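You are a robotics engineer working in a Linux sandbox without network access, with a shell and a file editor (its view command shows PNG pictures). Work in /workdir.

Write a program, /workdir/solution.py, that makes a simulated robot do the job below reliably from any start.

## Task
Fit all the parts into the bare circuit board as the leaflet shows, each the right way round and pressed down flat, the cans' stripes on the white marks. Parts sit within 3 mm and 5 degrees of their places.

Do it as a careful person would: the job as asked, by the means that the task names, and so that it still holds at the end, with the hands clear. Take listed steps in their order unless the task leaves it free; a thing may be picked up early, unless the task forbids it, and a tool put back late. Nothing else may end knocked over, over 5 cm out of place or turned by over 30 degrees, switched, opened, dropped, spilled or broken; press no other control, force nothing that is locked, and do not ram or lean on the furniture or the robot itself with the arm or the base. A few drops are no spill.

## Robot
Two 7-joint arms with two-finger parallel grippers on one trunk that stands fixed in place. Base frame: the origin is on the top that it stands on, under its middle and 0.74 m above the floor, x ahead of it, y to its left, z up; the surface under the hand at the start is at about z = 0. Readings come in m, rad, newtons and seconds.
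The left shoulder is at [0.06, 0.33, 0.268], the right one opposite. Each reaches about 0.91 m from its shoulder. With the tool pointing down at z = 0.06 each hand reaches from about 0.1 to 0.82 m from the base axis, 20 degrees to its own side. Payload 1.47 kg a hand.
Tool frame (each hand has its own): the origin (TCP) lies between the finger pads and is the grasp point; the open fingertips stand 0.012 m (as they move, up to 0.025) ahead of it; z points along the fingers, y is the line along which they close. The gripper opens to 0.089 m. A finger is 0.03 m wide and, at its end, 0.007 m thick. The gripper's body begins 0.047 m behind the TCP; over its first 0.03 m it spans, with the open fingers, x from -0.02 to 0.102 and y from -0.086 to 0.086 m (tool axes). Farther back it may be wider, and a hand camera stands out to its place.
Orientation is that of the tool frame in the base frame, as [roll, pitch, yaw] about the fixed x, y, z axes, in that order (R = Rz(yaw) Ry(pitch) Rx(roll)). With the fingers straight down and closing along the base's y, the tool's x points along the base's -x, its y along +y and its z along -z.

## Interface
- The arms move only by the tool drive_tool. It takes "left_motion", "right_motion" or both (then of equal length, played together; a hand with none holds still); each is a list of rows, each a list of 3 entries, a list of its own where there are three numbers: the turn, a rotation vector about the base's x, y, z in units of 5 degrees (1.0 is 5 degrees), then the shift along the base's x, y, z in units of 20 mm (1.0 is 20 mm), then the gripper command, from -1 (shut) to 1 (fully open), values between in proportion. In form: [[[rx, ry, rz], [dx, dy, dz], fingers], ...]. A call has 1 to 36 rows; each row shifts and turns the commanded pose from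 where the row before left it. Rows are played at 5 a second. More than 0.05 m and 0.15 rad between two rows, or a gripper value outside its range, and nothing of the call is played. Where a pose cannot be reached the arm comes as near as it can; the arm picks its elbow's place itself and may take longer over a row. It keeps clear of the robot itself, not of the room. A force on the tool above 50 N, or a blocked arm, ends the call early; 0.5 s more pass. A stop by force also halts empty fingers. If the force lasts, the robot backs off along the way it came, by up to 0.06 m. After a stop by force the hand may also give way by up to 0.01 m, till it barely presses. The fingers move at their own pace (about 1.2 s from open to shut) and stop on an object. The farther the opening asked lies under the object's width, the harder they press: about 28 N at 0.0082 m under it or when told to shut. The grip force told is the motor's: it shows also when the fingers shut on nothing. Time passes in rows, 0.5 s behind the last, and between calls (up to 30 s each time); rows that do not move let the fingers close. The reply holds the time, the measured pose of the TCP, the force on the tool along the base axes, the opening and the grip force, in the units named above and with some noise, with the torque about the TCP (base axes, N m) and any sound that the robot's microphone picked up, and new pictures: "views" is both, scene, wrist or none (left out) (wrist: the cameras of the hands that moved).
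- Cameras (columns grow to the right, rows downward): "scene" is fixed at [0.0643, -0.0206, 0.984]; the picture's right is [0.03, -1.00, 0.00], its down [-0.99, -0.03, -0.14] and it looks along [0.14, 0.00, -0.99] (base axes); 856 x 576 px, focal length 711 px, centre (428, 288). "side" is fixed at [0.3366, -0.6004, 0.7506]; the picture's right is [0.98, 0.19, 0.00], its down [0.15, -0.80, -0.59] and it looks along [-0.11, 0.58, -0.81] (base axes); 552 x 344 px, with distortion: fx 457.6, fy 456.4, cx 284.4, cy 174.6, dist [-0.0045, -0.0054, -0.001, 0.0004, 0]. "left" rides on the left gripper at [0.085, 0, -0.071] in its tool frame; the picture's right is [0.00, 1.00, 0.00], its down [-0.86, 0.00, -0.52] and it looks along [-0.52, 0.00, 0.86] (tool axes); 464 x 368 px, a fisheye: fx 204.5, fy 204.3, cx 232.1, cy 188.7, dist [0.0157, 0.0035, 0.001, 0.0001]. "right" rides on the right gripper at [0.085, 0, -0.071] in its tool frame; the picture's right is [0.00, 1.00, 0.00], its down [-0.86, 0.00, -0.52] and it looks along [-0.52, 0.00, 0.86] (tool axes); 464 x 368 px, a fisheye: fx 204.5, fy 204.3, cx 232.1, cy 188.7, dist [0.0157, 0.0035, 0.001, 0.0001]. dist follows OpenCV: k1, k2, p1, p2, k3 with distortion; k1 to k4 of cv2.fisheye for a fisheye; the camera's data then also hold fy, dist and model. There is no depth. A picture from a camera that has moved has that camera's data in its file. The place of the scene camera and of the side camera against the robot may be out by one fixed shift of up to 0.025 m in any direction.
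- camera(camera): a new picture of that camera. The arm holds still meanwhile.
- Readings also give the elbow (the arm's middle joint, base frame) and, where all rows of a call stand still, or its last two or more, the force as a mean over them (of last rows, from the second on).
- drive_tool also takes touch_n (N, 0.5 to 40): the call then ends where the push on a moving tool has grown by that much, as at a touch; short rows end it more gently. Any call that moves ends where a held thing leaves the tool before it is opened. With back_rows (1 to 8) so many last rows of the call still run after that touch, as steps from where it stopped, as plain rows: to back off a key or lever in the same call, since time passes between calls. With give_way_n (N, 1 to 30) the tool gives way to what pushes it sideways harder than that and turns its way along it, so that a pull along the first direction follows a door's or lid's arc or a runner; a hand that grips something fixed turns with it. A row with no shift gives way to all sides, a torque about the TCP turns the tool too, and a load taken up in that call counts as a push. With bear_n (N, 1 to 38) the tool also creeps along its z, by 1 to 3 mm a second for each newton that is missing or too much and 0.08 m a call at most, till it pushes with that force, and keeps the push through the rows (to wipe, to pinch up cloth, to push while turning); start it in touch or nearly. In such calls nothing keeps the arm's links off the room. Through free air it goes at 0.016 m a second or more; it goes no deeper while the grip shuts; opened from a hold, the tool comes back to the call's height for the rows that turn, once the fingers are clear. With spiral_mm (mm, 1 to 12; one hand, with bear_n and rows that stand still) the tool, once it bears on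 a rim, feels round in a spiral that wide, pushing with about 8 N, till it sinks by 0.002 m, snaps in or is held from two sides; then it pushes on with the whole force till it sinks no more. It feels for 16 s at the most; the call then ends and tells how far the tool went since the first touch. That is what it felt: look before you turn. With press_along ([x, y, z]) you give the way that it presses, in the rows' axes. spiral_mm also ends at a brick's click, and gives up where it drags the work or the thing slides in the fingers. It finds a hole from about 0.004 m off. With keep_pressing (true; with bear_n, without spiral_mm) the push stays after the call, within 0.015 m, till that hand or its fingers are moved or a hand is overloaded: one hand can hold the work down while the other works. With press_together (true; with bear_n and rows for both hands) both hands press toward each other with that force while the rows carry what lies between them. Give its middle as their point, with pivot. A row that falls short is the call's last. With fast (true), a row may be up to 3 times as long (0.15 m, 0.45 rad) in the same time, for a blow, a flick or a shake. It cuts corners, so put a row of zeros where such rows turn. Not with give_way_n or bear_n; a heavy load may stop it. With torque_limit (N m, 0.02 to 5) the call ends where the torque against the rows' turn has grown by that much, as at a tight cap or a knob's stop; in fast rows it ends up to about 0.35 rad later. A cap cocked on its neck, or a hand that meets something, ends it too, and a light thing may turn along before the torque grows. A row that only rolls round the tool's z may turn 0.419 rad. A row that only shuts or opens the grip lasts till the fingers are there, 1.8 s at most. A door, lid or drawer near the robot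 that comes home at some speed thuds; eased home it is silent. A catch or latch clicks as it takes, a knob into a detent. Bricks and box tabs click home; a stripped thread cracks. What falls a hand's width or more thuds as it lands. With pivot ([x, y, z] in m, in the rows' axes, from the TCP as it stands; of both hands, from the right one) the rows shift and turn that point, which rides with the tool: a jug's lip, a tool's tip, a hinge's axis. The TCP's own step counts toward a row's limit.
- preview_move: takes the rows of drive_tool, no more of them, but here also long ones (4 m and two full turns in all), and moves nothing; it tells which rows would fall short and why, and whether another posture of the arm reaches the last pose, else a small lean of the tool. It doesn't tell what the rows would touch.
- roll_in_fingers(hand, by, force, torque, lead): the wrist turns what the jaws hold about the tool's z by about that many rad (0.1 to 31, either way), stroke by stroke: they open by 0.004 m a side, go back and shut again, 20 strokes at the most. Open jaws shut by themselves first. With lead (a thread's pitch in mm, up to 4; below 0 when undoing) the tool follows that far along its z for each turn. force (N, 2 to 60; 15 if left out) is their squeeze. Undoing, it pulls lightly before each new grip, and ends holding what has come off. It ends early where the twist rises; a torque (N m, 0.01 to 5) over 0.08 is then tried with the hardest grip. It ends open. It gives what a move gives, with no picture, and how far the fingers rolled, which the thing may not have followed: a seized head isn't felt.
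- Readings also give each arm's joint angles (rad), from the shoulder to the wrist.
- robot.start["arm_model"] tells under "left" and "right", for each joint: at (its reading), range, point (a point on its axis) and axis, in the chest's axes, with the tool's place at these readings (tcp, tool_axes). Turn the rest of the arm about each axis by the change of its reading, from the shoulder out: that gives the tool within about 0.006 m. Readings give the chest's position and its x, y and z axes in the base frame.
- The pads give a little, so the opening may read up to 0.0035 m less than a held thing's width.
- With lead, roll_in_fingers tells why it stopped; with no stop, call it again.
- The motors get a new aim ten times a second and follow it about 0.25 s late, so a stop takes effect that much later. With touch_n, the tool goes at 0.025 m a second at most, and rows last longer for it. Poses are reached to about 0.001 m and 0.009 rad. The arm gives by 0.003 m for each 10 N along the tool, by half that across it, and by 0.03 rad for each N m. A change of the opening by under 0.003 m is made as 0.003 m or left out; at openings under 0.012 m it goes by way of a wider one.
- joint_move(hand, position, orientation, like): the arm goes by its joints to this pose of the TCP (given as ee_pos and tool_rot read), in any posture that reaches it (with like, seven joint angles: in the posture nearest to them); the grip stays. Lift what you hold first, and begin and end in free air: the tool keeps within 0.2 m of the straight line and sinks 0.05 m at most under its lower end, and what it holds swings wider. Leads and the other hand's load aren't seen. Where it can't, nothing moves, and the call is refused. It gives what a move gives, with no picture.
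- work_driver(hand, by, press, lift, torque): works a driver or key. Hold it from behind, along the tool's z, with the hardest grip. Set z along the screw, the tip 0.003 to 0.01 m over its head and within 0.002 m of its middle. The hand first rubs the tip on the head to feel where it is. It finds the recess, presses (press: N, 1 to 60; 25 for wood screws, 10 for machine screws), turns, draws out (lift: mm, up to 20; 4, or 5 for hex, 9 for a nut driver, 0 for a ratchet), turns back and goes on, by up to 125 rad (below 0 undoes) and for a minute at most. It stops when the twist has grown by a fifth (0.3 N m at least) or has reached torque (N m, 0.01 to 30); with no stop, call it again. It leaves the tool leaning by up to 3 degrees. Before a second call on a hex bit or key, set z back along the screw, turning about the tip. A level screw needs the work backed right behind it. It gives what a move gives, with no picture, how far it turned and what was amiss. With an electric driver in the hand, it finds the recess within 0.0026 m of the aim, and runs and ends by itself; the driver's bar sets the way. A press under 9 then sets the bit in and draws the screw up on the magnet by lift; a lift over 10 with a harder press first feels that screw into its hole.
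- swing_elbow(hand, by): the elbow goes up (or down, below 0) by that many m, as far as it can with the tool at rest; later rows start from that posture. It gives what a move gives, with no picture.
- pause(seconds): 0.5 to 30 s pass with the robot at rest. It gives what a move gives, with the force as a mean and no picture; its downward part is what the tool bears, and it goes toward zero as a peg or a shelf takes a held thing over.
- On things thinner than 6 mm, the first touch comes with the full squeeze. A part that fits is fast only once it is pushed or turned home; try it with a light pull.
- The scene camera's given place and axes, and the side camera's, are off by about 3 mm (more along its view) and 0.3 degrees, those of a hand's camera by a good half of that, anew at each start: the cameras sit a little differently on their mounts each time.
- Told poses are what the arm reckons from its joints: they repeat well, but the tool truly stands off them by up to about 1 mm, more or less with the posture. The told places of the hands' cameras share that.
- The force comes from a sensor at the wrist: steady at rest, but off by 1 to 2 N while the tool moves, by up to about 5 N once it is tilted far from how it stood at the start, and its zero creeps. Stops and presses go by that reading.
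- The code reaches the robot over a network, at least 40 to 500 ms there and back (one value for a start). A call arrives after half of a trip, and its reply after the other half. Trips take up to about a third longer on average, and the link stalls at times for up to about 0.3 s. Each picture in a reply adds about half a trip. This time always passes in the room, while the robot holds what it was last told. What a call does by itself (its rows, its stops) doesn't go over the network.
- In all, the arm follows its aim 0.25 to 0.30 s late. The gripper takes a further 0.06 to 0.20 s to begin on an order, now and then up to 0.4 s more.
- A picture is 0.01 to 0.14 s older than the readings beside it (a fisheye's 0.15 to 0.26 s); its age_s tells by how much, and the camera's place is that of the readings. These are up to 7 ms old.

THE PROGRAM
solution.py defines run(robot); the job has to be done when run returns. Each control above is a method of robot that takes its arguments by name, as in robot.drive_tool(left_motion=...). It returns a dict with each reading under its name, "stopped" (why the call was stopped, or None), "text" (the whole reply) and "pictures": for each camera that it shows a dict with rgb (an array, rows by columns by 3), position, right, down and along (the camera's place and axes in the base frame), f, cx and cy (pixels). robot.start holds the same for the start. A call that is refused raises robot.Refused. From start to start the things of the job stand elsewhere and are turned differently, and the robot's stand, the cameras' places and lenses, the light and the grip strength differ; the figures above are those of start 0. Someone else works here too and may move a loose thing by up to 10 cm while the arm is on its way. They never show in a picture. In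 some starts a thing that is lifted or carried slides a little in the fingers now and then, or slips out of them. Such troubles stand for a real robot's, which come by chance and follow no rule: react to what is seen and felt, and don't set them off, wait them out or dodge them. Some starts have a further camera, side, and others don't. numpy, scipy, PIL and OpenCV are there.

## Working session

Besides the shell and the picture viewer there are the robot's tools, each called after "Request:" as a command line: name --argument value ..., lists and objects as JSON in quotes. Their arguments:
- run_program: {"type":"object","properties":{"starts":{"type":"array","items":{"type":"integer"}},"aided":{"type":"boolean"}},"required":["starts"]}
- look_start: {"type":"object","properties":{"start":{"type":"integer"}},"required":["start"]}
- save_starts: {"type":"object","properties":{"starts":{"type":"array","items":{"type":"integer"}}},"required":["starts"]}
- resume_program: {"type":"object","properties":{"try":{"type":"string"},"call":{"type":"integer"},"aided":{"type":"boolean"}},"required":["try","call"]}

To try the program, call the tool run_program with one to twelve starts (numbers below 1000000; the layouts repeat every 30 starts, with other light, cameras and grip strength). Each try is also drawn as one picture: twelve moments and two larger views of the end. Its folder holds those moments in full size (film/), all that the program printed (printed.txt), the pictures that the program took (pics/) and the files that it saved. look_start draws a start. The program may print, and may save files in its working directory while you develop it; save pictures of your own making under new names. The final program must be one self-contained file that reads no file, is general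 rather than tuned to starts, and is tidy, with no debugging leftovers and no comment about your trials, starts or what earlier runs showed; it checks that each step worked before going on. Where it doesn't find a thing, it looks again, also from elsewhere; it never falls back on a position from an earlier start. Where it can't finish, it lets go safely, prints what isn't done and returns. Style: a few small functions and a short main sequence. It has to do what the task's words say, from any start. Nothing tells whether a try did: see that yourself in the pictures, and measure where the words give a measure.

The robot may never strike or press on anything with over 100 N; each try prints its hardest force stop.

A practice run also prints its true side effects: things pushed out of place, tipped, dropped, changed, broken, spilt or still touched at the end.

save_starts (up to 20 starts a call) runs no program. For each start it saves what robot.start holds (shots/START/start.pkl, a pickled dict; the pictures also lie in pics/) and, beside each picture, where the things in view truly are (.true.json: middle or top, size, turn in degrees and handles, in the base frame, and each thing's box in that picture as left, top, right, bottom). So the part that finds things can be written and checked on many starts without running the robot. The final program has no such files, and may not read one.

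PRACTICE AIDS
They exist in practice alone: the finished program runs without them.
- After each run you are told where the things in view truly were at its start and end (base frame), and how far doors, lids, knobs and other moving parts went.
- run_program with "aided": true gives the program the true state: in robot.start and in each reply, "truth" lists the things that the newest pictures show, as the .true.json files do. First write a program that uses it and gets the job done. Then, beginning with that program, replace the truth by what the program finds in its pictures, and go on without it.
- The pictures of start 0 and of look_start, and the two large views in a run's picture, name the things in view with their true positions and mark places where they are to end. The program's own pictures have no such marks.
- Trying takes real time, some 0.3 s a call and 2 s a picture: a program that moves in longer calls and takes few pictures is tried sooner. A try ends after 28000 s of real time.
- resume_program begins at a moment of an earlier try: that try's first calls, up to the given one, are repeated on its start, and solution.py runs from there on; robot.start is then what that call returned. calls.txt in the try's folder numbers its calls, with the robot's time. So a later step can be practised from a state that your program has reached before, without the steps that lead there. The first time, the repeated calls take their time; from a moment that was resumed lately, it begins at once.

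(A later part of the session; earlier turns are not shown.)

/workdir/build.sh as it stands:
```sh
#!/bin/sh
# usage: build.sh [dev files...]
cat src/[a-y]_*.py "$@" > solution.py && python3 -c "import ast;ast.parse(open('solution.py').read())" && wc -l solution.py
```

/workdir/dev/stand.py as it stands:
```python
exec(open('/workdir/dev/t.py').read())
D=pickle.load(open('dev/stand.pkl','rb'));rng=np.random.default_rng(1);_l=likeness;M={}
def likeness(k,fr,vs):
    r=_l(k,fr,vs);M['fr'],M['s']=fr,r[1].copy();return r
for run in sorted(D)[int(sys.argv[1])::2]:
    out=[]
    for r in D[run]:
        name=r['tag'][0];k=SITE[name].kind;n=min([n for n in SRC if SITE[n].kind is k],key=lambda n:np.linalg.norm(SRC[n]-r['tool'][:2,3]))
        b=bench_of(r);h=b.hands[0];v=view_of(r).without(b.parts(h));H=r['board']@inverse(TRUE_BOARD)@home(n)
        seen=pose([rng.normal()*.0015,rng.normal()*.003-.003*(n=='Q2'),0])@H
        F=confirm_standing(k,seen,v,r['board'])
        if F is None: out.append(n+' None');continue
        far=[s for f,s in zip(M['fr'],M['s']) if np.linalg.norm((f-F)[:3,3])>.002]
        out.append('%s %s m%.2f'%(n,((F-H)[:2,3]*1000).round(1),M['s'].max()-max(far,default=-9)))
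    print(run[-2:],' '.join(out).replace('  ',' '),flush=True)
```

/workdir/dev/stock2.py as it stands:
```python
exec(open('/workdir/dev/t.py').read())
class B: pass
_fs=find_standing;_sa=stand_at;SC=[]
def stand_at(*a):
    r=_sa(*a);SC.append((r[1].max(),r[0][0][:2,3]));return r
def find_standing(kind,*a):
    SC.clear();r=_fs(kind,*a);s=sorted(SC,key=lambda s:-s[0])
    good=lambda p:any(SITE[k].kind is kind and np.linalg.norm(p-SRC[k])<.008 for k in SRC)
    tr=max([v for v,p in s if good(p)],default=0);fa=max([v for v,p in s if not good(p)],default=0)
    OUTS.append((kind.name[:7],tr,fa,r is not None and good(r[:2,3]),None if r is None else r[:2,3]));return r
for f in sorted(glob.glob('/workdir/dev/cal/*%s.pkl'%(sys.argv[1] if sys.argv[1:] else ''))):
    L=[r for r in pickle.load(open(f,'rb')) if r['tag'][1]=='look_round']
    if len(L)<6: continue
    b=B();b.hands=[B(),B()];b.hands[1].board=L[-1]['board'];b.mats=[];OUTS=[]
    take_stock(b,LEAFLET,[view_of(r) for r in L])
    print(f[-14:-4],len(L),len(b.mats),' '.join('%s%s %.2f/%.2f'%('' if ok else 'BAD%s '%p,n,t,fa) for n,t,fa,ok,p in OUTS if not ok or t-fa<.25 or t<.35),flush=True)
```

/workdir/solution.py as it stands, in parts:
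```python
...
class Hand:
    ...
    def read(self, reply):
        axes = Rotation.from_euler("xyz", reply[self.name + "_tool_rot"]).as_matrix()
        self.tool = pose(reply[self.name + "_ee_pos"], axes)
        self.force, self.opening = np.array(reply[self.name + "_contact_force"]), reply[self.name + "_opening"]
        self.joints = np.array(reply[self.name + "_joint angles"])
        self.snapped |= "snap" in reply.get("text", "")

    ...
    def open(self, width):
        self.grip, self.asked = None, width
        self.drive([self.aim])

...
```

```bash
cd /workdir && export OMP_NUM_THREADS=1 OPENBLAS_NUM_THREADS=1; (python3 dev/stock2.py '[02468]' > /tmp/s0.txt & python3 dev/stock2.py '[13579]' > /tmp/s1.txt; wait); cat /tmp/s0.txt /tmp/s1.txt | cut -c1-150; ./build.sh; awk 'length>120{print FILENAME":"FNR}' solution.py; md5sum solution.py
```

```text
37_start14 8 2 heat si 0.34/-0.05 heat si 0.19/-0.01 control 0.25/-0.10
37_start18 8 2 control 0.28/-0.09 small t 0.38/0.14
37_start22 8 2 control 0.26/-0.13 small t 0.34/0.12
37_start24 8 2 heat si 0.30/-0.06 heat si 0.28/-0.06 control 0.27/-0.14 black c 0.31/0.00
37_start26 8 2 control 0.27/-0.10
38_start10 8 2 heat si 0.34/-0.05 heat si 0.23/-0.02 control 0.28/-0.12
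38_start12 8 2 heat si 0.29/0.01 control 0.24/-0.10
38_start16 8 2 heat si 0.25/-0.02 control 0.25/-0.13 black c 0.32/0.00 small t 0.37/0.12
38_start28 8 2 heat si 0.35/-0.03 control 0.29/-0.11 small t 0.36/0.14
39_start10 8 2 heat si 0.22/-0.01 control 0.28/-0.11
39_start22 8 2 control 0.27/-0.13 small t 0.33/0.13
39_start26 8 2 control 0.25/-0.11
43_start34 8 2 heat si 0.32/-0.02 control 0.28/-0.13 black c 0.31/0.00 small t 0.36/0.14
37_start11 8 2 heat si 0.25/-0.01 control 0.25/-0.11
37_start15 8 2 heat si 0.31/-0.04 control 0.22/-0.11
37_start23 8 2 control 0.24/-0.10 small t 0.34/0.11
37_start25 8 2 heat si 0.32/-0.01 control 0.19/-0.08
037_start3 8 2 control 0.27/-0.10 small t 0.35/0.14
38_start13 8 2 heat si 0.31/-0.01 control 0.24/-0.10
38_start27 8 2 heat si 0.26/-0.07 heat si 0.07/-0.04 control 0.23/-0.10
38_start29 8 2 heat si 0.27/-0.09 heat si 0.23/-0.04 control 0.24/-0.12
039_start1 8 2 heat si 0.31/-0.05 heat si 0.16/-0.02 control 0.26/-0.12 black c 0.31/0.02 small t 0.31/0.11
39_start13 8 2 heat si 0.31/-0.01 control 0.24/-0.10
39_start17 8 2 heat si 0.34/-0.10 heat si 0.31/-0.07 control 0.25/-0.12 black c 0.34/0.02 small t 0.37/0.12
39_start19 8 2 heat si 0.27/-0.15 heat si 0.09/-0.10 control 0.22/-0.14 black c 0.32/0.00
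39_start27 8 2 heat si 0.27/-0.07 heat si 0.07/-0.04 control 0.22/-0.11 black c 0.34/0.02
43_start37 8 2 heat si 0.13/-0.07 heat si 0.11/-0.07 control 0.19/-0.11 black c 0.31/-0.06
1586 solution.py
75b9472230cc7035a1f04378a4930929  solution.py
```

```bash
cd /workdir && md5sum solution.py && wc -l solution.py && python -c "import ast;ast.parse(open('solution.py').read())" && ls runs | tail -5
```

```text
75b9472230cc7035a1f04378a4930929  solution.py
1586 solution.py
042_start40
042_start41
042_start42
043_start34
043_start37
```

Request:
run_program --starts '[43,44,45,46,47,48,49,50,51,52,53,54]' --aided false

```text
start 43: the program ran to its end; ended at 973 s after 615 calls; force stops 0; side effects: none; picture: runs/044_start43/film.png
truly, at the start (base frame, m): round buzzer middle [0.198, 0.163, 0.016], turned -90.0 degrees; blue relay middle [0.198, -0.223, 0.019], turned -90.0 degrees; green terminal connector middle [0.198, 0.287, 0.02], turned -90.0 degrees; small transformer middle [0.198, 0.225, 0.02], turned -90.0 degrees; red film capacitor middle [0.198, -0.285, 0.021], turned -90.0 degrees; red film capacitor middle [0.198, -0.347, 0.021], turned -90.0 degrees; orange blade fuse middle [0.26, 0.287, 0.017], turned -90.0 degrees; orange blade fuse middle [0.26, 0.225, 0.017], turned -90.0 degrees; black can capacitor middle [0.322, 0.287, 0.024], turned -90.0 degrees; black can capacitor middle [0.322, 0.225, 0.024], turned -90.0 degrees; black can capacitor middle [0.26, 0.163, 0.024], turned -90.0 degrees; green control card middle [0.259, -0.223, 0.025], turned -90.0 degrees; heat sink middle [0.323, -0.232, 0.03], turned -90.0 degrees; heat sink middle [0.323, -0.338, 0.03], turned -90.0 degrees; copper ring inductor middle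 [0.26, -0.291, 0.03], turned -90.0 degrees; brown can capacitor middle [0.26, -0.347, 0.031], turned -90.0 degrees
truly, at the end (base frame, m): round buzzer middle [0.217, -0.004, 0.022], turned -90.0 degrees; blue relay middle [0.207, -0.112, 0.025], turned -90.0 degrees; green terminal connector middle [0.207, 0.054, 0.026], turned -90.0 degrees; small transformer middle [0.207, 0.022, 0.026], turned -90.0 degrees; red film capacitor middle [0.226, -0.076, 0.027], turned -90.0 degrees; red film capacitor middle [0.203, -0.076, 0.027], turned -90.0 degrees; orange blade fuse middle [0.253, 0.054, 0.031], turned -90.0 degrees; orange blade fuse middle [0.279, 0.054, 0.032], turned -90.0 degrees; black can capacitor middle [0.237, 0.022, 0.03], turned -90.0 degrees; black can capacitor middle [0.261, 0.022, 0.031], turned -90.0 degrees; black can capacitor middle [0.285, 0.022, 0.031], turned -90.0 degrees; green control card middle [0.202, -0.034, 0.031], turned -90.0 degrees; heat sink middle [0.289, -0.094, 0.036], turned -90.0 degrees; heat sink middle [0.289, -0.026, 0.036], turned -90.0 degrees; copper ring inductor middle [0.249, -0.114, 0.036], turned -90.0 degrees; brown can capacitor middle [0.255, -0.076, 0.037], turned -90.0 degrees
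All parts are fitted.

start 44: the program ran to its end; ended at 986 s after 642 calls; force stops 1, the hardest at 50 N; side effects: none; picture: runs/044_start44/film.png
truly, at the start (base frame, m): round buzzer middle [0.198, 0.163, 0.016], turned -90.0 degrees; blue relay middle [0.198, -0.223, 0.019], turned -90.0 degrees; green terminal connector middle [0.198, 0.287, 0.02], turned -90.0 degrees; small transformer middle [0.198, 0.225, 0.02], turned -90.0 degrees; red film capacitor middle [0.198, -0.285, 0.021], turned -90.0 degrees; red film capacitor middle [0.198, -0.347, 0.021], turned -90.0 degrees; orange blade fuse middle [0.26, 0.287, 0.017], turned -90.0 degrees; orange blade fuse middle [0.26, 0.225, 0.017], turned -90.0 degrees; black can capacitor middle [0.322, 0.287, 0.024], turned -90.0 degrees; black can capacitor middle [0.322, 0.225, 0.024], turned -90.0 degrees; black can capacitor middle [0.26, 0.163, 0.024], turned -90.0 degrees; green control card middle [0.259, -0.223, 0.025], turned -90.0 degrees; heat sink middle [0.323, -0.232, 0.03], turned -90.0 degrees; heat sink middle [0.323, -0.338, 0.03], turned -90.0 degrees; copper ring inductor middle [0.26, -0.291, 0.03], turned -90.0 degrees; brown can capacitor middle [0.26, -0.347, 0.031], turned -90.0 degrees
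truly, at the end (base frame, m): round buzzer middle [0.217, -0.004, 0.022], turned -90.0 degrees; blue relay middle [0.207, -0.112, 0.025], turned -90.0 degrees; green terminal connector middle [0.207, 0.054, 0.026], turned -90.0 degrees; small transformer middle [0.207, 0.022, 0.027], turned -90.0 degrees; red film capacitor middle [0.226, -0.076, 0.027], turned -90.0 degrees; red film capacitor middle [0.203, -0.076, 0.027], turned -90.0 degrees; orange blade fuse middle [0.253, 0.054, 0.031], turned -90.0 degrees; orange blade fuse middle [0.279, 0.054, 0.031], turned -90.0 degrees; black can capacitor middle [0.237, 0.022, 0.03], turned -90.0 degrees; black can capacitor middle [0.261, 0.022, 0.03], turned -90.0 degrees; black can capacitor middle [0.285, 0.022, 0.03], turned -90.0 degrees; green control card middle [0.202, -0.034, 0.031], turned -90.0 degrees; heat sink middle [0.289, -0.094, 0.036], turned -90.0 degrees; heat sink middle [0.289, -0.026, 0.036], turned -90.0 degrees; copper ring inductor middle [0.249, -0.114, 0.036], turned -90.0 degrees; brown can capacitor middle [0.255, -0.076, 0.037], turned -90.0 degrees
All parts are fitted.

start 45: the program ran to its end; ended at 872 s after 632 calls; force stops 0; side effects: none; picture: runs/044_start45/film.png
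truly, at the start (base frame, m): round buzzer middle [0.198, 0.163, 0.016], turned -90.0 degrees; blue relay middle [0.198, -0.223, 0.019], turned -90.0 degrees; green terminal connector middle [0.198, 0.287, 0.02], turned -90.0 degrees; small transformer middle [0.198, 0.225, 0.02], turned -90.0 degrees; red film capacitor middle [0.198, -0.285, 0.021], turned -90.0 degrees; red film capacitor middle [0.198, -0.347, 0.021], turned -90.0 degrees; orange blade fuse middle [0.26, 0.287, 0.017], turned -90.0 degrees; orange blade fuse middle [0.26, 0.225, 0.017], turned -90.0 degrees; black can capacitor middle [0.322, 0.287, 0.024], turned -90.0 degrees; black can capacitor middle [0.322, 0.225, 0.024], turned -90.0 degrees; black can capacitor middle [0.26, 0.163, 0.024], turned -90.0 degrees; green control card middle [0.259, -0.223, 0.025], turned -90.0 degrees; heat sink middle [0.323, -0.232, 0.03], turned -90.0 degrees; heat sink middle [0.323, -0.338, 0.03], turned -90.0 degrees; copper ring inductor middle [0.26, -0.291, 0.03], turned -90.0 degrees; brown can capacitor middle [0.26, -0.347, 0.031], turned -90.0 degrees
truly, at the end (base frame, m): round buzzer middle [0.217, -0.004, 0.022], turned -90.0 degrees; blue relay middle [0.207, -0.112, 0.025], turned -90.0 degrees; green terminal connector middle [0.207, 0.054, 0.026], turned -90.0 degrees; small transformer middle [0.207, 0.022, 0.027], turned -90.0 degrees; red film capacitor middle [0.226, -0.076, 0.027], turned -90.0 degrees; red film capacitor middle [0.203, -0.076, 0.027], turned -90.0 degrees; orange blade fuse middle [0.253, 0.054, 0.031], turned -90.0 degrees; orange blade fuse middle [0.279, 0.054, 0.031], turned -90.0 degrees; black can capacitor middle [0.237, 0.022, 0.03], turned -90.0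 degrees; black can capacitor middle [0.261, 0.022, 0.03], turned -90.0 degrees; black can capacitor middle [0.285, 0.022, 0.031], turned -90.0 degrees; green control card middle [0.202, -0.034, 0.032], turned -90.0 degrees; heat sink middle [0.289, -0.094, 0.036], turned -90.0 degrees; heat sink middle [0.289, -0.026, 0.036], turned -90.0 degrees; copper ring inductor middle [0.249, -0.114, 0.036], turned -90.0 degrees; brown can capacitor middle [0.255, -0.076, 0.037], turned -90.0 degrees
All parts are fitted.

start 46: the program ran to its end; ended at 6493 s after 4205 calls; force stops 0; side effects: none; picture: runs/044_start46/film.png
truly, at the start (base frame, m): round buzzer middle [0.198, 0.163, 0.016], turned -90.0 degrees; blue relay middle [0.198, -0.223, 0.019], turned -90.0 degrees; green terminal connector middle [0.198, 0.287, 0.02], turned -90.0 degrees; small transformer middle [0.198, 0.225, 0.02], turned -90.0 degrees; red film capacitor middle [0.198, -0.285, 0.021], turned -90.0 degrees; red film capacitor middle [0.198, -0.347, 0.021], turned -90.0 degrees; orange blade fuse middle [0.26, 0.287, 0.017], turned -90.0 degrees; orange blade fuse middle [0.26, 0.225, 0.017], turned -90.0 degrees; black can capacitor middle [0.322, 0.287, 0.024], turned -90.0 degrees; black can capacitor middle [0.322, 0.225, 0.024], turned -90.0 degrees; black can capacitor middle [0.26, 0.163, 0.024], turned -90.0 degrees; green control card middle [0.259, -0.223, 0.025], turned -90.0 degrees; heat sink middle [0.323, -0.232, 0.03], turned -90.0 degrees; heat sink middle [0.323, -0.338, 0.03], turned -90.0 degrees; copper ring inductor middle [0.26, -0.291, 0.03], turned -90.0 degrees; brown can capacitor middle [0.26, -0.347, 0.031], turned -90.0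 degrees
truly, at the end (base frame, m): round buzzer middle [0.33, 0.36, 0.006], turned -171.0 degrees; blue relay middle [0.207, -0.112, 0.025], turned -90.0 degrees; green terminal connector middle [0.207, 0.054, 0.026], turned -90.0 degrees; small transformer middle [0.207, 0.023, 0.027], turned -90.0 degrees; red film capacitor middle [0.203, -0.076, 0.027], turned -90.0 degrees; red film capacitor middle [0.226, -0.076, 0.027], turned -90.0 degrees; orange blade fuse middle [0.253, 0.054, 0.031], turned -90.0 degrees; orange blade fuse middle [0.279, 0.054, 0.031], turned -90.0 degrees; black can capacitor middle [0.237, 0.022, 0.031], turned -90.0 degrees; black can capacitor middle [0.269, 0.023, 0.028], turned 3.0 degrees; black can capacitor middle [0.285, 0.022, 0.03], turned -90.0 degrees; green control card middle [0.202, -0.034, 0.031], turned -90.0 degrees; heat sink middle [0.289, -0.094, 0.036], turned -90.0 degrees; heat sink middle [0.289, -0.026, 0.037], turned -90.0 degrees; copper ring inductor middle [0.249, -0.114, 0.037], turned 90.0 degrees; brown can capacitor middle [0.255, -0.076, 0.037], turned -90.0 degrees
buzzer BZ: the part was not heard to go home
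buzzer BZ: the part slipped out of the fingers
buzzer BZ: the part slipped out of the fingers
buzzer BZ: the part slipped out of the fingers
buzzer BZ: the part was not found
buzzer BZ: the part has to be laid in the open first
buzzer BZ: the part has to be laid in the open first
buzzer BZ: the fingers did not close on the part as planned
buzzer BZ: the fingers did not close on the part as planned
buzzer BZ: the fingers did not close on the part as planned
buzzer BZ: the part has to be laid in the open first
buzzer BZ: the fingers did not close on the part as planned
buzzer BZ: the part has to be laid in the open first
buzzer BZ: the part has to be laid in the open first
buzzer BZ: the part slipped out of the fingers
black can C1: the part was not heard to go home
black can C1: the part has to be laid in the open first
black can C2: the pins did not find their holes
black can C2: the part was not heard to go home
black can C2: the right hand did not get where it was sent
black can C2: the right hand did not get where it was sent
black can C2: the right hand did not get where it was sent
black can C2: the right hand did not get where it was sent
black can C2: the right hand did not get where it was sent
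black can C2: the right hand did not get where it was sent
black can C2: the right hand did not get where it was sent
black can C2: the left hand did not get where it was sent
black can C2: the right hand did not get where it was sent
black can C2: the left hand did not get where it was sent
black can C2: the right hand did not get where it was sent
black can C2: the right hand did not get where it was sent
black can C2: the right hand did not get where it was sent
black can C3: the pins did not find their holes
inductor L1: the part slipped out of the fingers
inductor L1: the fingers did not close on the part as planned
Not fitted: buzzer BZ, black can C2

start 47: the program ran to its end; ended at 913 s after 610 calls; force stops 0; side effects: none; picture: runs/044_start47/film.png
truly, at the start (base frame, m): round buzzer middle [0.198, 0.163, 0.016], turned -90.0 degrees; blue relay middle [0.198, -0.223, 0.019], turned -90.0 degrees; green terminal connector middle [0.198, 0.287, 0.02], turned -90.0 degrees; small transformer middle [0.198, 0.225, 0.02], turned -90.0 degrees; red film capacitor middle [0.198, -0.285, 0.021], turned -90.0 degrees; red film capacitor middle [0.198, -0.347, 0.021], turned -90.0 degrees; orange blade fuse middle [0.26, 0.287, 0.017], turned -90.0 degrees; orange blade fuse middle [0.26, 0.225, 0.017], turned -90.0 degrees; black can capacitor middle [0.322, 0.287, 0.024], turned -90.0 degrees; black can capacitor middle [0.322, 0.225, 0.024], turned -90.0 degrees; black can capacitor middle [0.26, 0.163, 0.024], turned -90.0 degrees; green control card middle [0.259, -0.223, 0.025], turned -90.0 degrees; heat sink middle [0.323, -0.232, 0.03], turned -90.0 degrees; heat sink middle [0.323, -0.338, 0.03], turned -90.0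 degrees; copper ring inductor middle [0.26, -0.291, 0.03], turned -90.0 degrees; brown can capacitor middle [0.26, -0.347, 0.031], turned -90.0 degrees
truly, at the end (base frame, m): round buzzer middle [0.217, -0.004, 0.023], turned -90.0 degrees; blue relay middle [0.207, -0.112, 0.025], turned -90.0 degrees; green terminal connector middle [0.207, 0.054, 0.026], turned -90.0 degrees; small transformer middle [0.207, 0.022, 0.026], turned -90.0 degrees; red film capacitor middle [0.226, -0.076, 0.028], turned -90.0 degrees; red film capacitor middle [0.203, -0.076, 0.027], turned -90.0 degrees; orange blade fuse middle [0.253, 0.054, 0.031], turned -90.0 degrees; orange blade fuse middle [0.279, 0.054, 0.031], turned -90.0 degrees; black can capacitor middle [0.237, 0.022, 0.031], turned -90.0 degrees; black can capacitor middle [0.261, 0.022, 0.03], turned -90.0 degrees; black can capacitor middle [0.285, 0.022, 0.03], turned -90.0 degrees; green control card middle [0.202, -0.034, 0.031], turned -90.0 degrees; heat sink middle [0.289, -0.094, 0.036], turned -90.0 degrees; heat sink middle [0.289, -0.026, 0.036], turned -90.0 degrees; copper ring inductor middle [0.249, -0.114, 0.036], turned -90.0 degrees; brown can capacitor middle [0.255, -0.076, 0.038], turned -90.0 degrees
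All parts are fitted.

start 48: the program ran to its end; ended at 1136 s after 715 calls; force stops 0; side effects: none; picture: runs/044_start48/film.png
truly, at the start (base frame, m): round buzzer middle [0.198, 0.163, 0.016], turned -90.0 degrees; blue relay middle [0.198, -0.223, 0.019], turned -90.0 degrees; green terminal connector middle [0.198, 0.287, 0.02], turned -90.0 degrees; small transformer middle [0.198, 0.225, 0.02], turned -90.0 degrees; red film capacitor middle [0.198, -0.285, 0.021], turned -90.0 degrees; red film capacitor middle [0.198, -0.347, 0.021], turned -90.0 degrees; orange blade fuse middle [0.26, 0.287, 0.017], turned -90.0 degrees; orange blade fuse middle [0.26, 0.225, 0.017], turned -90.0 degrees; black can capacitor middle [0.322, 0.287, 0.024], turned -90.0 degrees; black can capacitor middle [0.322, 0.225, 0.024], turned -90.0 degrees; black can capacitor middle [0.26, 0.163, 0.024], turned -90.0 degrees; green control card middle [0.259, -0.223, 0.025], turned -90.0 degrees; heat sink middle [0.323, -0.232, 0.03], turned -90.0 degrees; heat sink middle [0.323, -0.338, 0.03], turned -90.0 degrees; copper ring inductor middle [0.26, -0.291, 0.03], turned -90.0 degrees; brown can capacitor middle [0.26, -0.347, 0.031], turned -90.0 degrees
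truly, at the end (base frame, m): round buzzer middle [0.217, -0.004, 0.022], turned -90.0 degrees; blue relay middle [0.207, -0.112, 0.025], turned -90.0 degrees; green terminal connector middle [0.207, 0.054, 0.026], turned -90.0 degrees; small transformer middle [0.207, 0.022, 0.027], turned -90.0 degrees; red film capacitor middle [0.226, -0.076, 0.027], turned -90.0 degrees; red film capacitor middle [0.203, -0.076, 0.027], turned -90.0 degrees; orange blade fuse middle [0.253, 0.054, 0.031], turned -90.0 degrees; orange blade fuse middle [0.279, 0.054, 0.031], turned -90.0 degrees; black can capacitor middle [0.237, 0.022, 0.03], turned -90.0 degrees; black can capacitor middle [0.261, 0.022, 0.031], turned -90.0 degrees; black can capacitor middle [0.285, 0.022, 0.03], turned -90.0 degrees; green control card middle [0.202, -0.034, 0.031], turned -90.0 degrees; heat sink middle [0.289, -0.094, 0.036], turned -90.0 degrees; heat sink middle [0.289, -0.026, 0.036], turned -90.0 degrees; copper ring inductor middle [0.249, -0.114, 0.037], turned -90.0 degrees; brown can capacitor middle [0.255, -0.076, 0.037], turned -90.0 degrees
relay K1: the part slipped out of the fingers
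relay K1: the part has to be laid in the open first
All parts are fitted.

start 49: the program ran to its end; ended at 1081 s after 735 calls; force stops 0; side effects: none; picture: runs/044_start49/film.png
truly, at the start (base frame, m): round buzzer middle [0.198, 0.163, 0.016], turned -90.0 degrees; blue relay middle [0.198, -0.223, 0.019], turned -90.0 degrees; green terminal connector middle [0.198, 0.287, 0.02], turned -90.0 degrees; small transformer middle [0.198, 0.225, 0.02], turned -90.0 degrees; red film capacitor middle [0.198, -0.285, 0.021], turned -90.0 degrees; red film capacitor middle [0.198, -0.347, 0.021], turned -90.0 degrees; orange blade fuse middle [0.26, 0.287, 0.017], turned -90.0 degrees; orange blade fuse middle [0.26, 0.225, 0.017], turned -90.0 degrees; black can capacitor middle [0.322, 0.287, 0.024], turned -90.0 degrees; black can capacitor middle [0.322, 0.225, 0.024], turned -90.0 degrees; black can capacitor middle [0.26, 0.163, 0.024], turned -90.0 degrees; green control card middle [0.259, -0.223, 0.025], turned -90.0 degrees; heat sink middle [0.323, -0.232, 0.03], turned -90.0 degrees; heat sink middle [0.323, -0.338, 0.03], turned -90.0 degrees; copper ring inductor middle [0.26, -0.291, 0.03], turned -90.0 degrees; brown can capacitor middle [0.26, -0.347, 0.031], turned -90.0 degrees
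truly, at the end (base frame, m): round buzzer middle [0.217, -0.004, 0.022], turned -90.0 degrees; blue relay middle [0.207, -0.112, 0.025], turned -90.0 degrees; green terminal connector middle [0.207, 0.054, 0.027], turned -90.0 degrees; small transformer middle [0.207, 0.022, 0.026], turned -90.0 degrees; red film capacitor middle [0.226, -0.076, 0.027], turned -90.0 degrees; red film capacitor middle [0.203, -0.076, 0.027], turned -90.0 degrees; orange blade fuse middle [0.253, 0.054, 0.031], turned -90.0 degrees; orange blade fuse middle [0.279, 0.054, 0.031], turned -90.0 degrees; black can capacitor middle [0.237, 0.022, 0.031], turned -90.0 degrees; black can capacitor middle [0.261, 0.022, 0.031], turned -90.0 degrees; black can capacitor middle [0.285, 0.022, 0.031], turned -90.0 degrees; green control card middle [0.202, -0.034, 0.031], turned -90.0 degrees; heat sink middle [0.289, -0.094, 0.036], turned -90.0 degrees; heat sink middle [0.289, -0.026, 0.036], turned -90.0 degrees; copper ring inductor middle [0.249, -0.114, 0.036], turned -90.0 degrees; brown can capacitor middle [0.255, -0.076, 0.037], turned -90.0 degrees
large transformer T1: the part slipped out of the fingers
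All parts are fitted.

start 50: the program ran to its end; ended at 945 s after 622 calls; force stops 0; side effects: none; picture: runs/044_start50/film.png
truly, at the start (base frame, m): round buzzer middle [0.198, 0.163, 0.016], turned -90.0 degrees; blue relay middle [0.198, -0.223, 0.019], turned -90.0 degrees; green terminal connector middle [0.198, 0.287, 0.02], turned -90.0 degrees; small transformer middle [0.198, 0.225, 0.02], turned -90.0 degrees; red film capacitor middle [0.198, -0.285, 0.021], turned -90.0 degrees; red film capacitor middle [0.198, -0.347, 0.021], turned -90.0 degrees; orange blade fuse middle [0.26, 0.287, 0.017], turned -90.0 degrees; orange blade fuse middle [0.26, 0.225, 0.017], turned -90.0 degrees; black can capacitor middle [0.322, 0.287, 0.024], turned -90.0 degrees; black can capacitor middle [0.322, 0.225, 0.024], turned -90.0 degrees; black can capacitor middle [0.26, 0.163, 0.024], turned -90.0 degrees; green control card middle [0.259, -0.223, 0.025], turned -90.0 degrees; heat sink middle [0.323, -0.232, 0.03], turned -90.0 degrees; heat sink middle [0.323, -0.338, 0.03], turned -90.0 degrees; copper ring inductor middle [0.26, -0.291, 0.03], turned -90.0 degrees; brown can capacitor middle [0.26, -0.347, 0.031], turned -90.0 degrees
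truly, at the end (base frame, m): round buzzer middle [0.217, -0.004, 0.022], turned -90.0 degrees; blue relay middle [0.207, -0.112, 0.025], turned -90.0 degrees; green terminal connector middle [0.207, 0.054, 0.027], turned -90.0 degrees; small transformer middle [0.207, 0.022, 0.027], turned -90.0 degrees; red film capacitor middle [0.226, -0.076, 0.027], turned -90.0 degrees; red film capacitor middle [0.203, -0.076, 0.027], turned -90.0 degrees; orange blade fuse middle [0.253, 0.054, 0.031], turned -90.0 degrees; orange blade fuse middle [0.279, 0.054, 0.031], turned -90.0 degrees; black can capacitor middle [0.236, 0.022, 0.03], turned -90.0 degrees; black can capacitor middle [0.261, 0.022, 0.03], turned -90.0 degrees; black can capacitor middle [0.285, 0.022, 0.03], turned -90.0 degrees; green control card middle [0.202, -0.034, 0.031], turned -90.0 degrees; heat sink middle [0.289, -0.094, 0.036], turned -90.0 degrees; heat sink middle [0.289, -0.026, 0.036], turned -90.0 degrees; copper ring inductor middle [0.249, -0.114, 0.036], turned -90.0 degrees; brown can capacitor middle [0.255, -0.076, 0.037], turned -90.0 degrees
All parts are fitted.

start 51: the program ran to its end; ended at 1039 s after 640 calls; force stops 0; side effects: none; picture: runs/044_start51/film.png
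truly, at the start (base frame, m): round buzzer middle [0.198, 0.163, 0.016], turned -90.0 degrees; blue relay middle [0.198, -0.223, 0.019], turned -90.0 degrees; green terminal connector middle [0.198, 0.287, 0.02], turned -90.0 degrees; small transformer middle [0.198, 0.225, 0.02], turned -90.0 degrees; red film capacitor middle [0.198, -0.285, 0.021], turned -90.0 degrees; red film capacitor middle [0.198, -0.347, 0.021], turned -90.0 degrees; orange blade fuse middle [0.26, 0.287, 0.017], turned -90.0 degrees; orange blade fuse middle [0.26, 0.225, 0.017], turned -90.0 degrees; black can capacitor middle [0.322, 0.287, 0.024], turned -90.0 degrees; black can capacitor middle [0.322, 0.225, 0.024], turned -90.0 degrees; black can capacitor middle [0.26, 0.163, 0.024], turned -90.0 degrees; green control card middle [0.259, -0.223, 0.025], turned -90.0 degrees; heat sink middle [0.323, -0.232, 0.03], turned -90.0 degrees; heat sink middle [0.323, -0.338, 0.03], turned -90.0 degrees; copper ring inductor middle [0.26, -0.291, 0.03], turned -90.0 degrees; brown can capacitor middle [0.26, -0.347, 0.031], turned -90.0 degrees
truly, at the end (base frame, m): round buzzer middle [0.217, -0.004, 0.022], turned -90.0 degrees; blue relay middle [0.207, -0.112, 0.025], turned -90.0 degrees; green terminal connector middle [0.207, 0.054, 0.026], turned -90.0 degrees; small transformer middle [0.207, 0.022, 0.026], turned -90.0 degrees; red film capacitor middle [0.226, -0.076, 0.027], turned -90.0 degrees; red film capacitor middle [0.203, -0.076, 0.028], turned -90.0 degrees; orange blade fuse middle [0.253, 0.054, 0.031], turned -90.0 degrees; orange blade fuse middle [0.279, 0.054, 0.031], turned -90.0 degrees; black can capacitor middle [0.237, 0.022, 0.031], turned -90.0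 degrees; black can capacitor middle [0.261, 0.022, 0.03], turned -90.0 degrees; black can capacitor middle [0.285, 0.022, 0.03], turned -90.0 degrees; green control card middle [0.202, -0.034, 0.031], turned -90.0 degrees; heat sink middle [0.289, -0.094, 0.036], turned -90.0 degrees; heat sink middle [0.289, -0.026, 0.036], turned -90.0 degrees; copper ring inductor middle [0.249, -0.114, 0.036], turned -90.0 degrees; brown can capacitor middle [0.255, -0.076, 0.037], turned -90.0 degrees
All parts are fitted.

start 52: the program ran to its end; ended at 933 s after 607 calls; force stops 0; side effects: none; picture: runs/044_start52/film.png
truly, at the start (base frame, m): round buzzer middle [0.198, 0.163, 0.016], turned -90.0 degrees; blue relay middle [0.198, -0.223, 0.019], turned -90.0 degrees; green terminal connector middle [0.198, 0.287, 0.02], turned -90.0 degrees; small transformer middle [0.198, 0.225, 0.02], turned -90.0 degrees; red film capacitor middle [0.198, -0.285, 0.021], turned -90.0 degrees; red film capacitor middle [0.198, -0.347, 0.021], turned -90.0 degrees; orange blade fuse middle [0.26, 0.287, 0.017], turned -90.0 degrees; orange blade fuse middle [0.26, 0.225, 0.017], turned -90.0 degrees; black can capacitor middle [0.322, 0.287, 0.024], turned -90.0 degrees; black can capacitor middle [0.322, 0.225, 0.024], turned -90.0 degrees; black can capacitor middle [0.26, 0.163, 0.024], turned -90.0 degrees; green control card middle [0.259, -0.223, 0.025], turned -90.0 degrees; heat sink middle [0.323, -0.232, 0.03], turned -90.0 degrees; heat sink middle [0.323, -0.338, 0.03], turned -90.0 degrees; copper ring inductor middle [0.26, -0.291, 0.03], turned -90.0 degrees; brown can capacitor middle [0.26, -0.347, 0.031], turned -90.0 degrees
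truly, at the end (base frame, m): round buzzer middle [0.217, -0.004, 0.022], turned -90.0 degrees; blue relay middle [0.207, -0.112, 0.025], turned -90.0 degrees; green terminal connector middle [0.207, 0.054, 0.026], turned -90.0 degrees; small transformer middle [0.207, 0.022, 0.026], turned -90.0 degrees; red film capacitor middle [0.226, -0.076, 0.027], turned -90.0 degrees; red film capacitor middle [0.203, -0.076, 0.027], turned -90.0 degrees; orange blade fuse middle [0.253, 0.054, 0.031], turned -90.0 degrees; orange blade fuse middle [0.279, 0.054, 0.031], turned -90.0 degrees; black can capacitor middle [0.237, 0.022, 0.03], turned -90.0 degrees; black can capacitor middle [0.261, 0.022, 0.03], turned -90.0 degrees; black can capacitor middle [0.285, 0.022, 0.03], turned -90.0 degrees; green control card middle [0.202, -0.034, 0.031], turned -90.0 degrees; heat sink middle [0.289, -0.094, 0.036], turned -90.0 degrees; heat sink middle [0.289, -0.026, 0.036], turned -90.0 degrees; copper ring inductor middle [0.249, -0.114, 0.036], turned -90.0 degrees; brown can capacitor middle [0.255, -0.076, 0.037], turned -90.0 degrees
All parts are fitted.

start 53: the program ran to its end; ended at 961 s after 701 calls; force stops 0; side effects: none; picture: runs/044_start53/film.png
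truly, at the start (base frame, m): round buzzer middle [0.198, 0.163, 0.016], turned -90.0 degrees; blue relay middle [0.198, -0.223, 0.019], turned -90.0 degrees; green terminal connector middle [0.198, 0.287, 0.02], turned -90.0 degrees; small transformer middle [0.198, 0.225, 0.02], turned -90.0 degrees; red film capacitor middle [0.198, -0.285, 0.021], turned -90.0 degrees; red film capacitor middle [0.198, -0.347, 0.021], turned -90.0 degrees; orange blade fuse middle [0.26, 0.287, 0.017], turned -90.0 degrees; orange blade fuse middle [0.26, 0.225, 0.017], turned -90.0 degrees; black can capacitor middle [0.322, 0.287, 0.024], turned -90.0 degrees; black can capacitor middle [0.322, 0.225, 0.024], turned -90.0 degrees; black can capacitor middle [0.26, 0.163, 0.024], turned -90.0 degrees; green control card middle [0.259, -0.223, 0.025], turned -90.0 degrees; heat sink middle [0.323, -0.232, 0.03], turned -90.0 degrees; heat sink middle [0.323, -0.338, 0.03], turned -90.0 degrees; copper ring inductor middle [0.26, -0.291, 0.03], turned -90.0 degrees; brown can capacitor middle [0.26, -0.347, 0.031], turned -90.0 degrees
truly, at the end (base frame, m): round buzzer middle [0.217, -0.004, 0.022], turned -90.0 degrees; blue relay middle [0.207, -0.112, 0.025], turned -90.0 degrees; green terminal connector middle [0.207, 0.054, 0.026], turned -90.0 degrees; small transformer middle [0.207, 0.022, 0.026], turned -90.0 degrees; red film capacitor middle [0.203, -0.076, 0.027], turned -90.0 degrees; red film capacitor middle [0.226, -0.076, 0.027], turned -90.0 degrees; orange blade fuse middle [0.253, 0.054, 0.031], turned -90.0 degrees; orange blade fuse middle [0.279, 0.054, 0.031], turned -90.0 degrees; black can capacitor middle [0.237, 0.022, 0.03], turned -90.0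 degrees; black can capacitor middle [0.261, 0.022, 0.03], turned -90.0 degrees; black can capacitor middle [0.285, 0.022, 0.03], turned -90.0 degrees; green control card middle [0.202, -0.034, 0.032], turned -90.0 degrees; heat sink middle [0.289, -0.094, 0.036], turned -90.0 degrees; heat sink middle [0.289, -0.026, 0.036], turned -90.0 degrees; copper ring inductor middle [0.249, -0.114, 0.036], turned -90.0 degrees; brown can capacitor middle [0.255, -0.076, 0.037], turned -90.0 degrees
All parts are fitted.

start 54: the program ran to its end; ended at 894 s after 604 calls; force stops 0; side effects: none; picture: runs/044_start54/film.png
truly, at the start (base frame, m): round buzzer middle [0.198, 0.163, 0.016], turned -90.0 degrees; blue relay middle [0.198, -0.223, 0.019], turned -90.0 degrees; green terminal connector middle [0.198, 0.287, 0.02], turned -90.0 degrees; small transformer middle [0.198, 0.225, 0.02], turned -90.0 degrees; red film capacitor middle [0.198, -0.285, 0.021], turned -90.0 degrees; red film capacitor middle [0.198, -0.347, 0.021], turned -90.0 degrees; orange blade fuse middle [0.26, 0.287, 0.017], turned -90.0 degrees; orange blade fuse middle [0.26, 0.225, 0.017], turned -90.0 degrees; black can capacitor middle [0.322, 0.287, 0.024], turned -90.0 degrees; black can capacitor middle [0.322, 0.225, 0.024], turned -90.0 degrees; black can capacitor middle [0.26, 0.163, 0.024], turned -90.0 degrees; green control card middle [0.259, -0.223, 0.025], turned -90.0 degrees; heat sink middle [0.323, -0.232, 0.03], turned -90.0 degrees; heat sink middle [0.323, -0.338, 0.03], turned -90.0 degrees; copper ring inductor middle [0.26, -0.291, 0.03], turned -90.0 degrees; brown can capacitor middle [0.26, -0.347, 0.031], turned -90.0 degrees
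truly, at the end (base frame, m): round buzzer middle [0.217, -0.004, 0.022], turned -90.0 degrees; blue relay middle [0.207, -0.112, 0.025], turned -90.0 degrees; green terminal connector middle [0.207, 0.054, 0.026], turned -90.0 degrees; small transformer middle [0.207, 0.022, 0.027], turned -90.0 degrees; red film capacitor middle [0.226, -0.076, 0.027], turned -90.0 degrees; red film capacitor middle [0.203, -0.076, 0.028], turned -90.0 degrees; orange blade fuse middle [0.253, 0.054, 0.031], turned -90.0 degrees; orange blade fuse middle [0.279, 0.054, 0.031], turned -90.0 degrees; black can capacitor middle [0.237, 0.022, 0.03], turned -90.0 degrees; black can capacitor middle [0.261, 0.022, 0.031], turned -90.0 degrees; black can capacitor middle [0.285, 0.022, 0.03], turned -90.0 degrees; green control card middle [0.202, -0.034, 0.031], turned -90.0 degrees; heat sink middle [0.289, -0.026, 0.036], turned -90.0 degrees; heat sink middle [0.289, -0.094, 0.036], turned -90.0 degrees; copper ring inductor middle [0.249, -0.114, 0.036], turned -90.0 degrees; brown can capacitor middle [0.256, -0.076, 0.038], turned -90.0 degrees
All parts are fitted.
```

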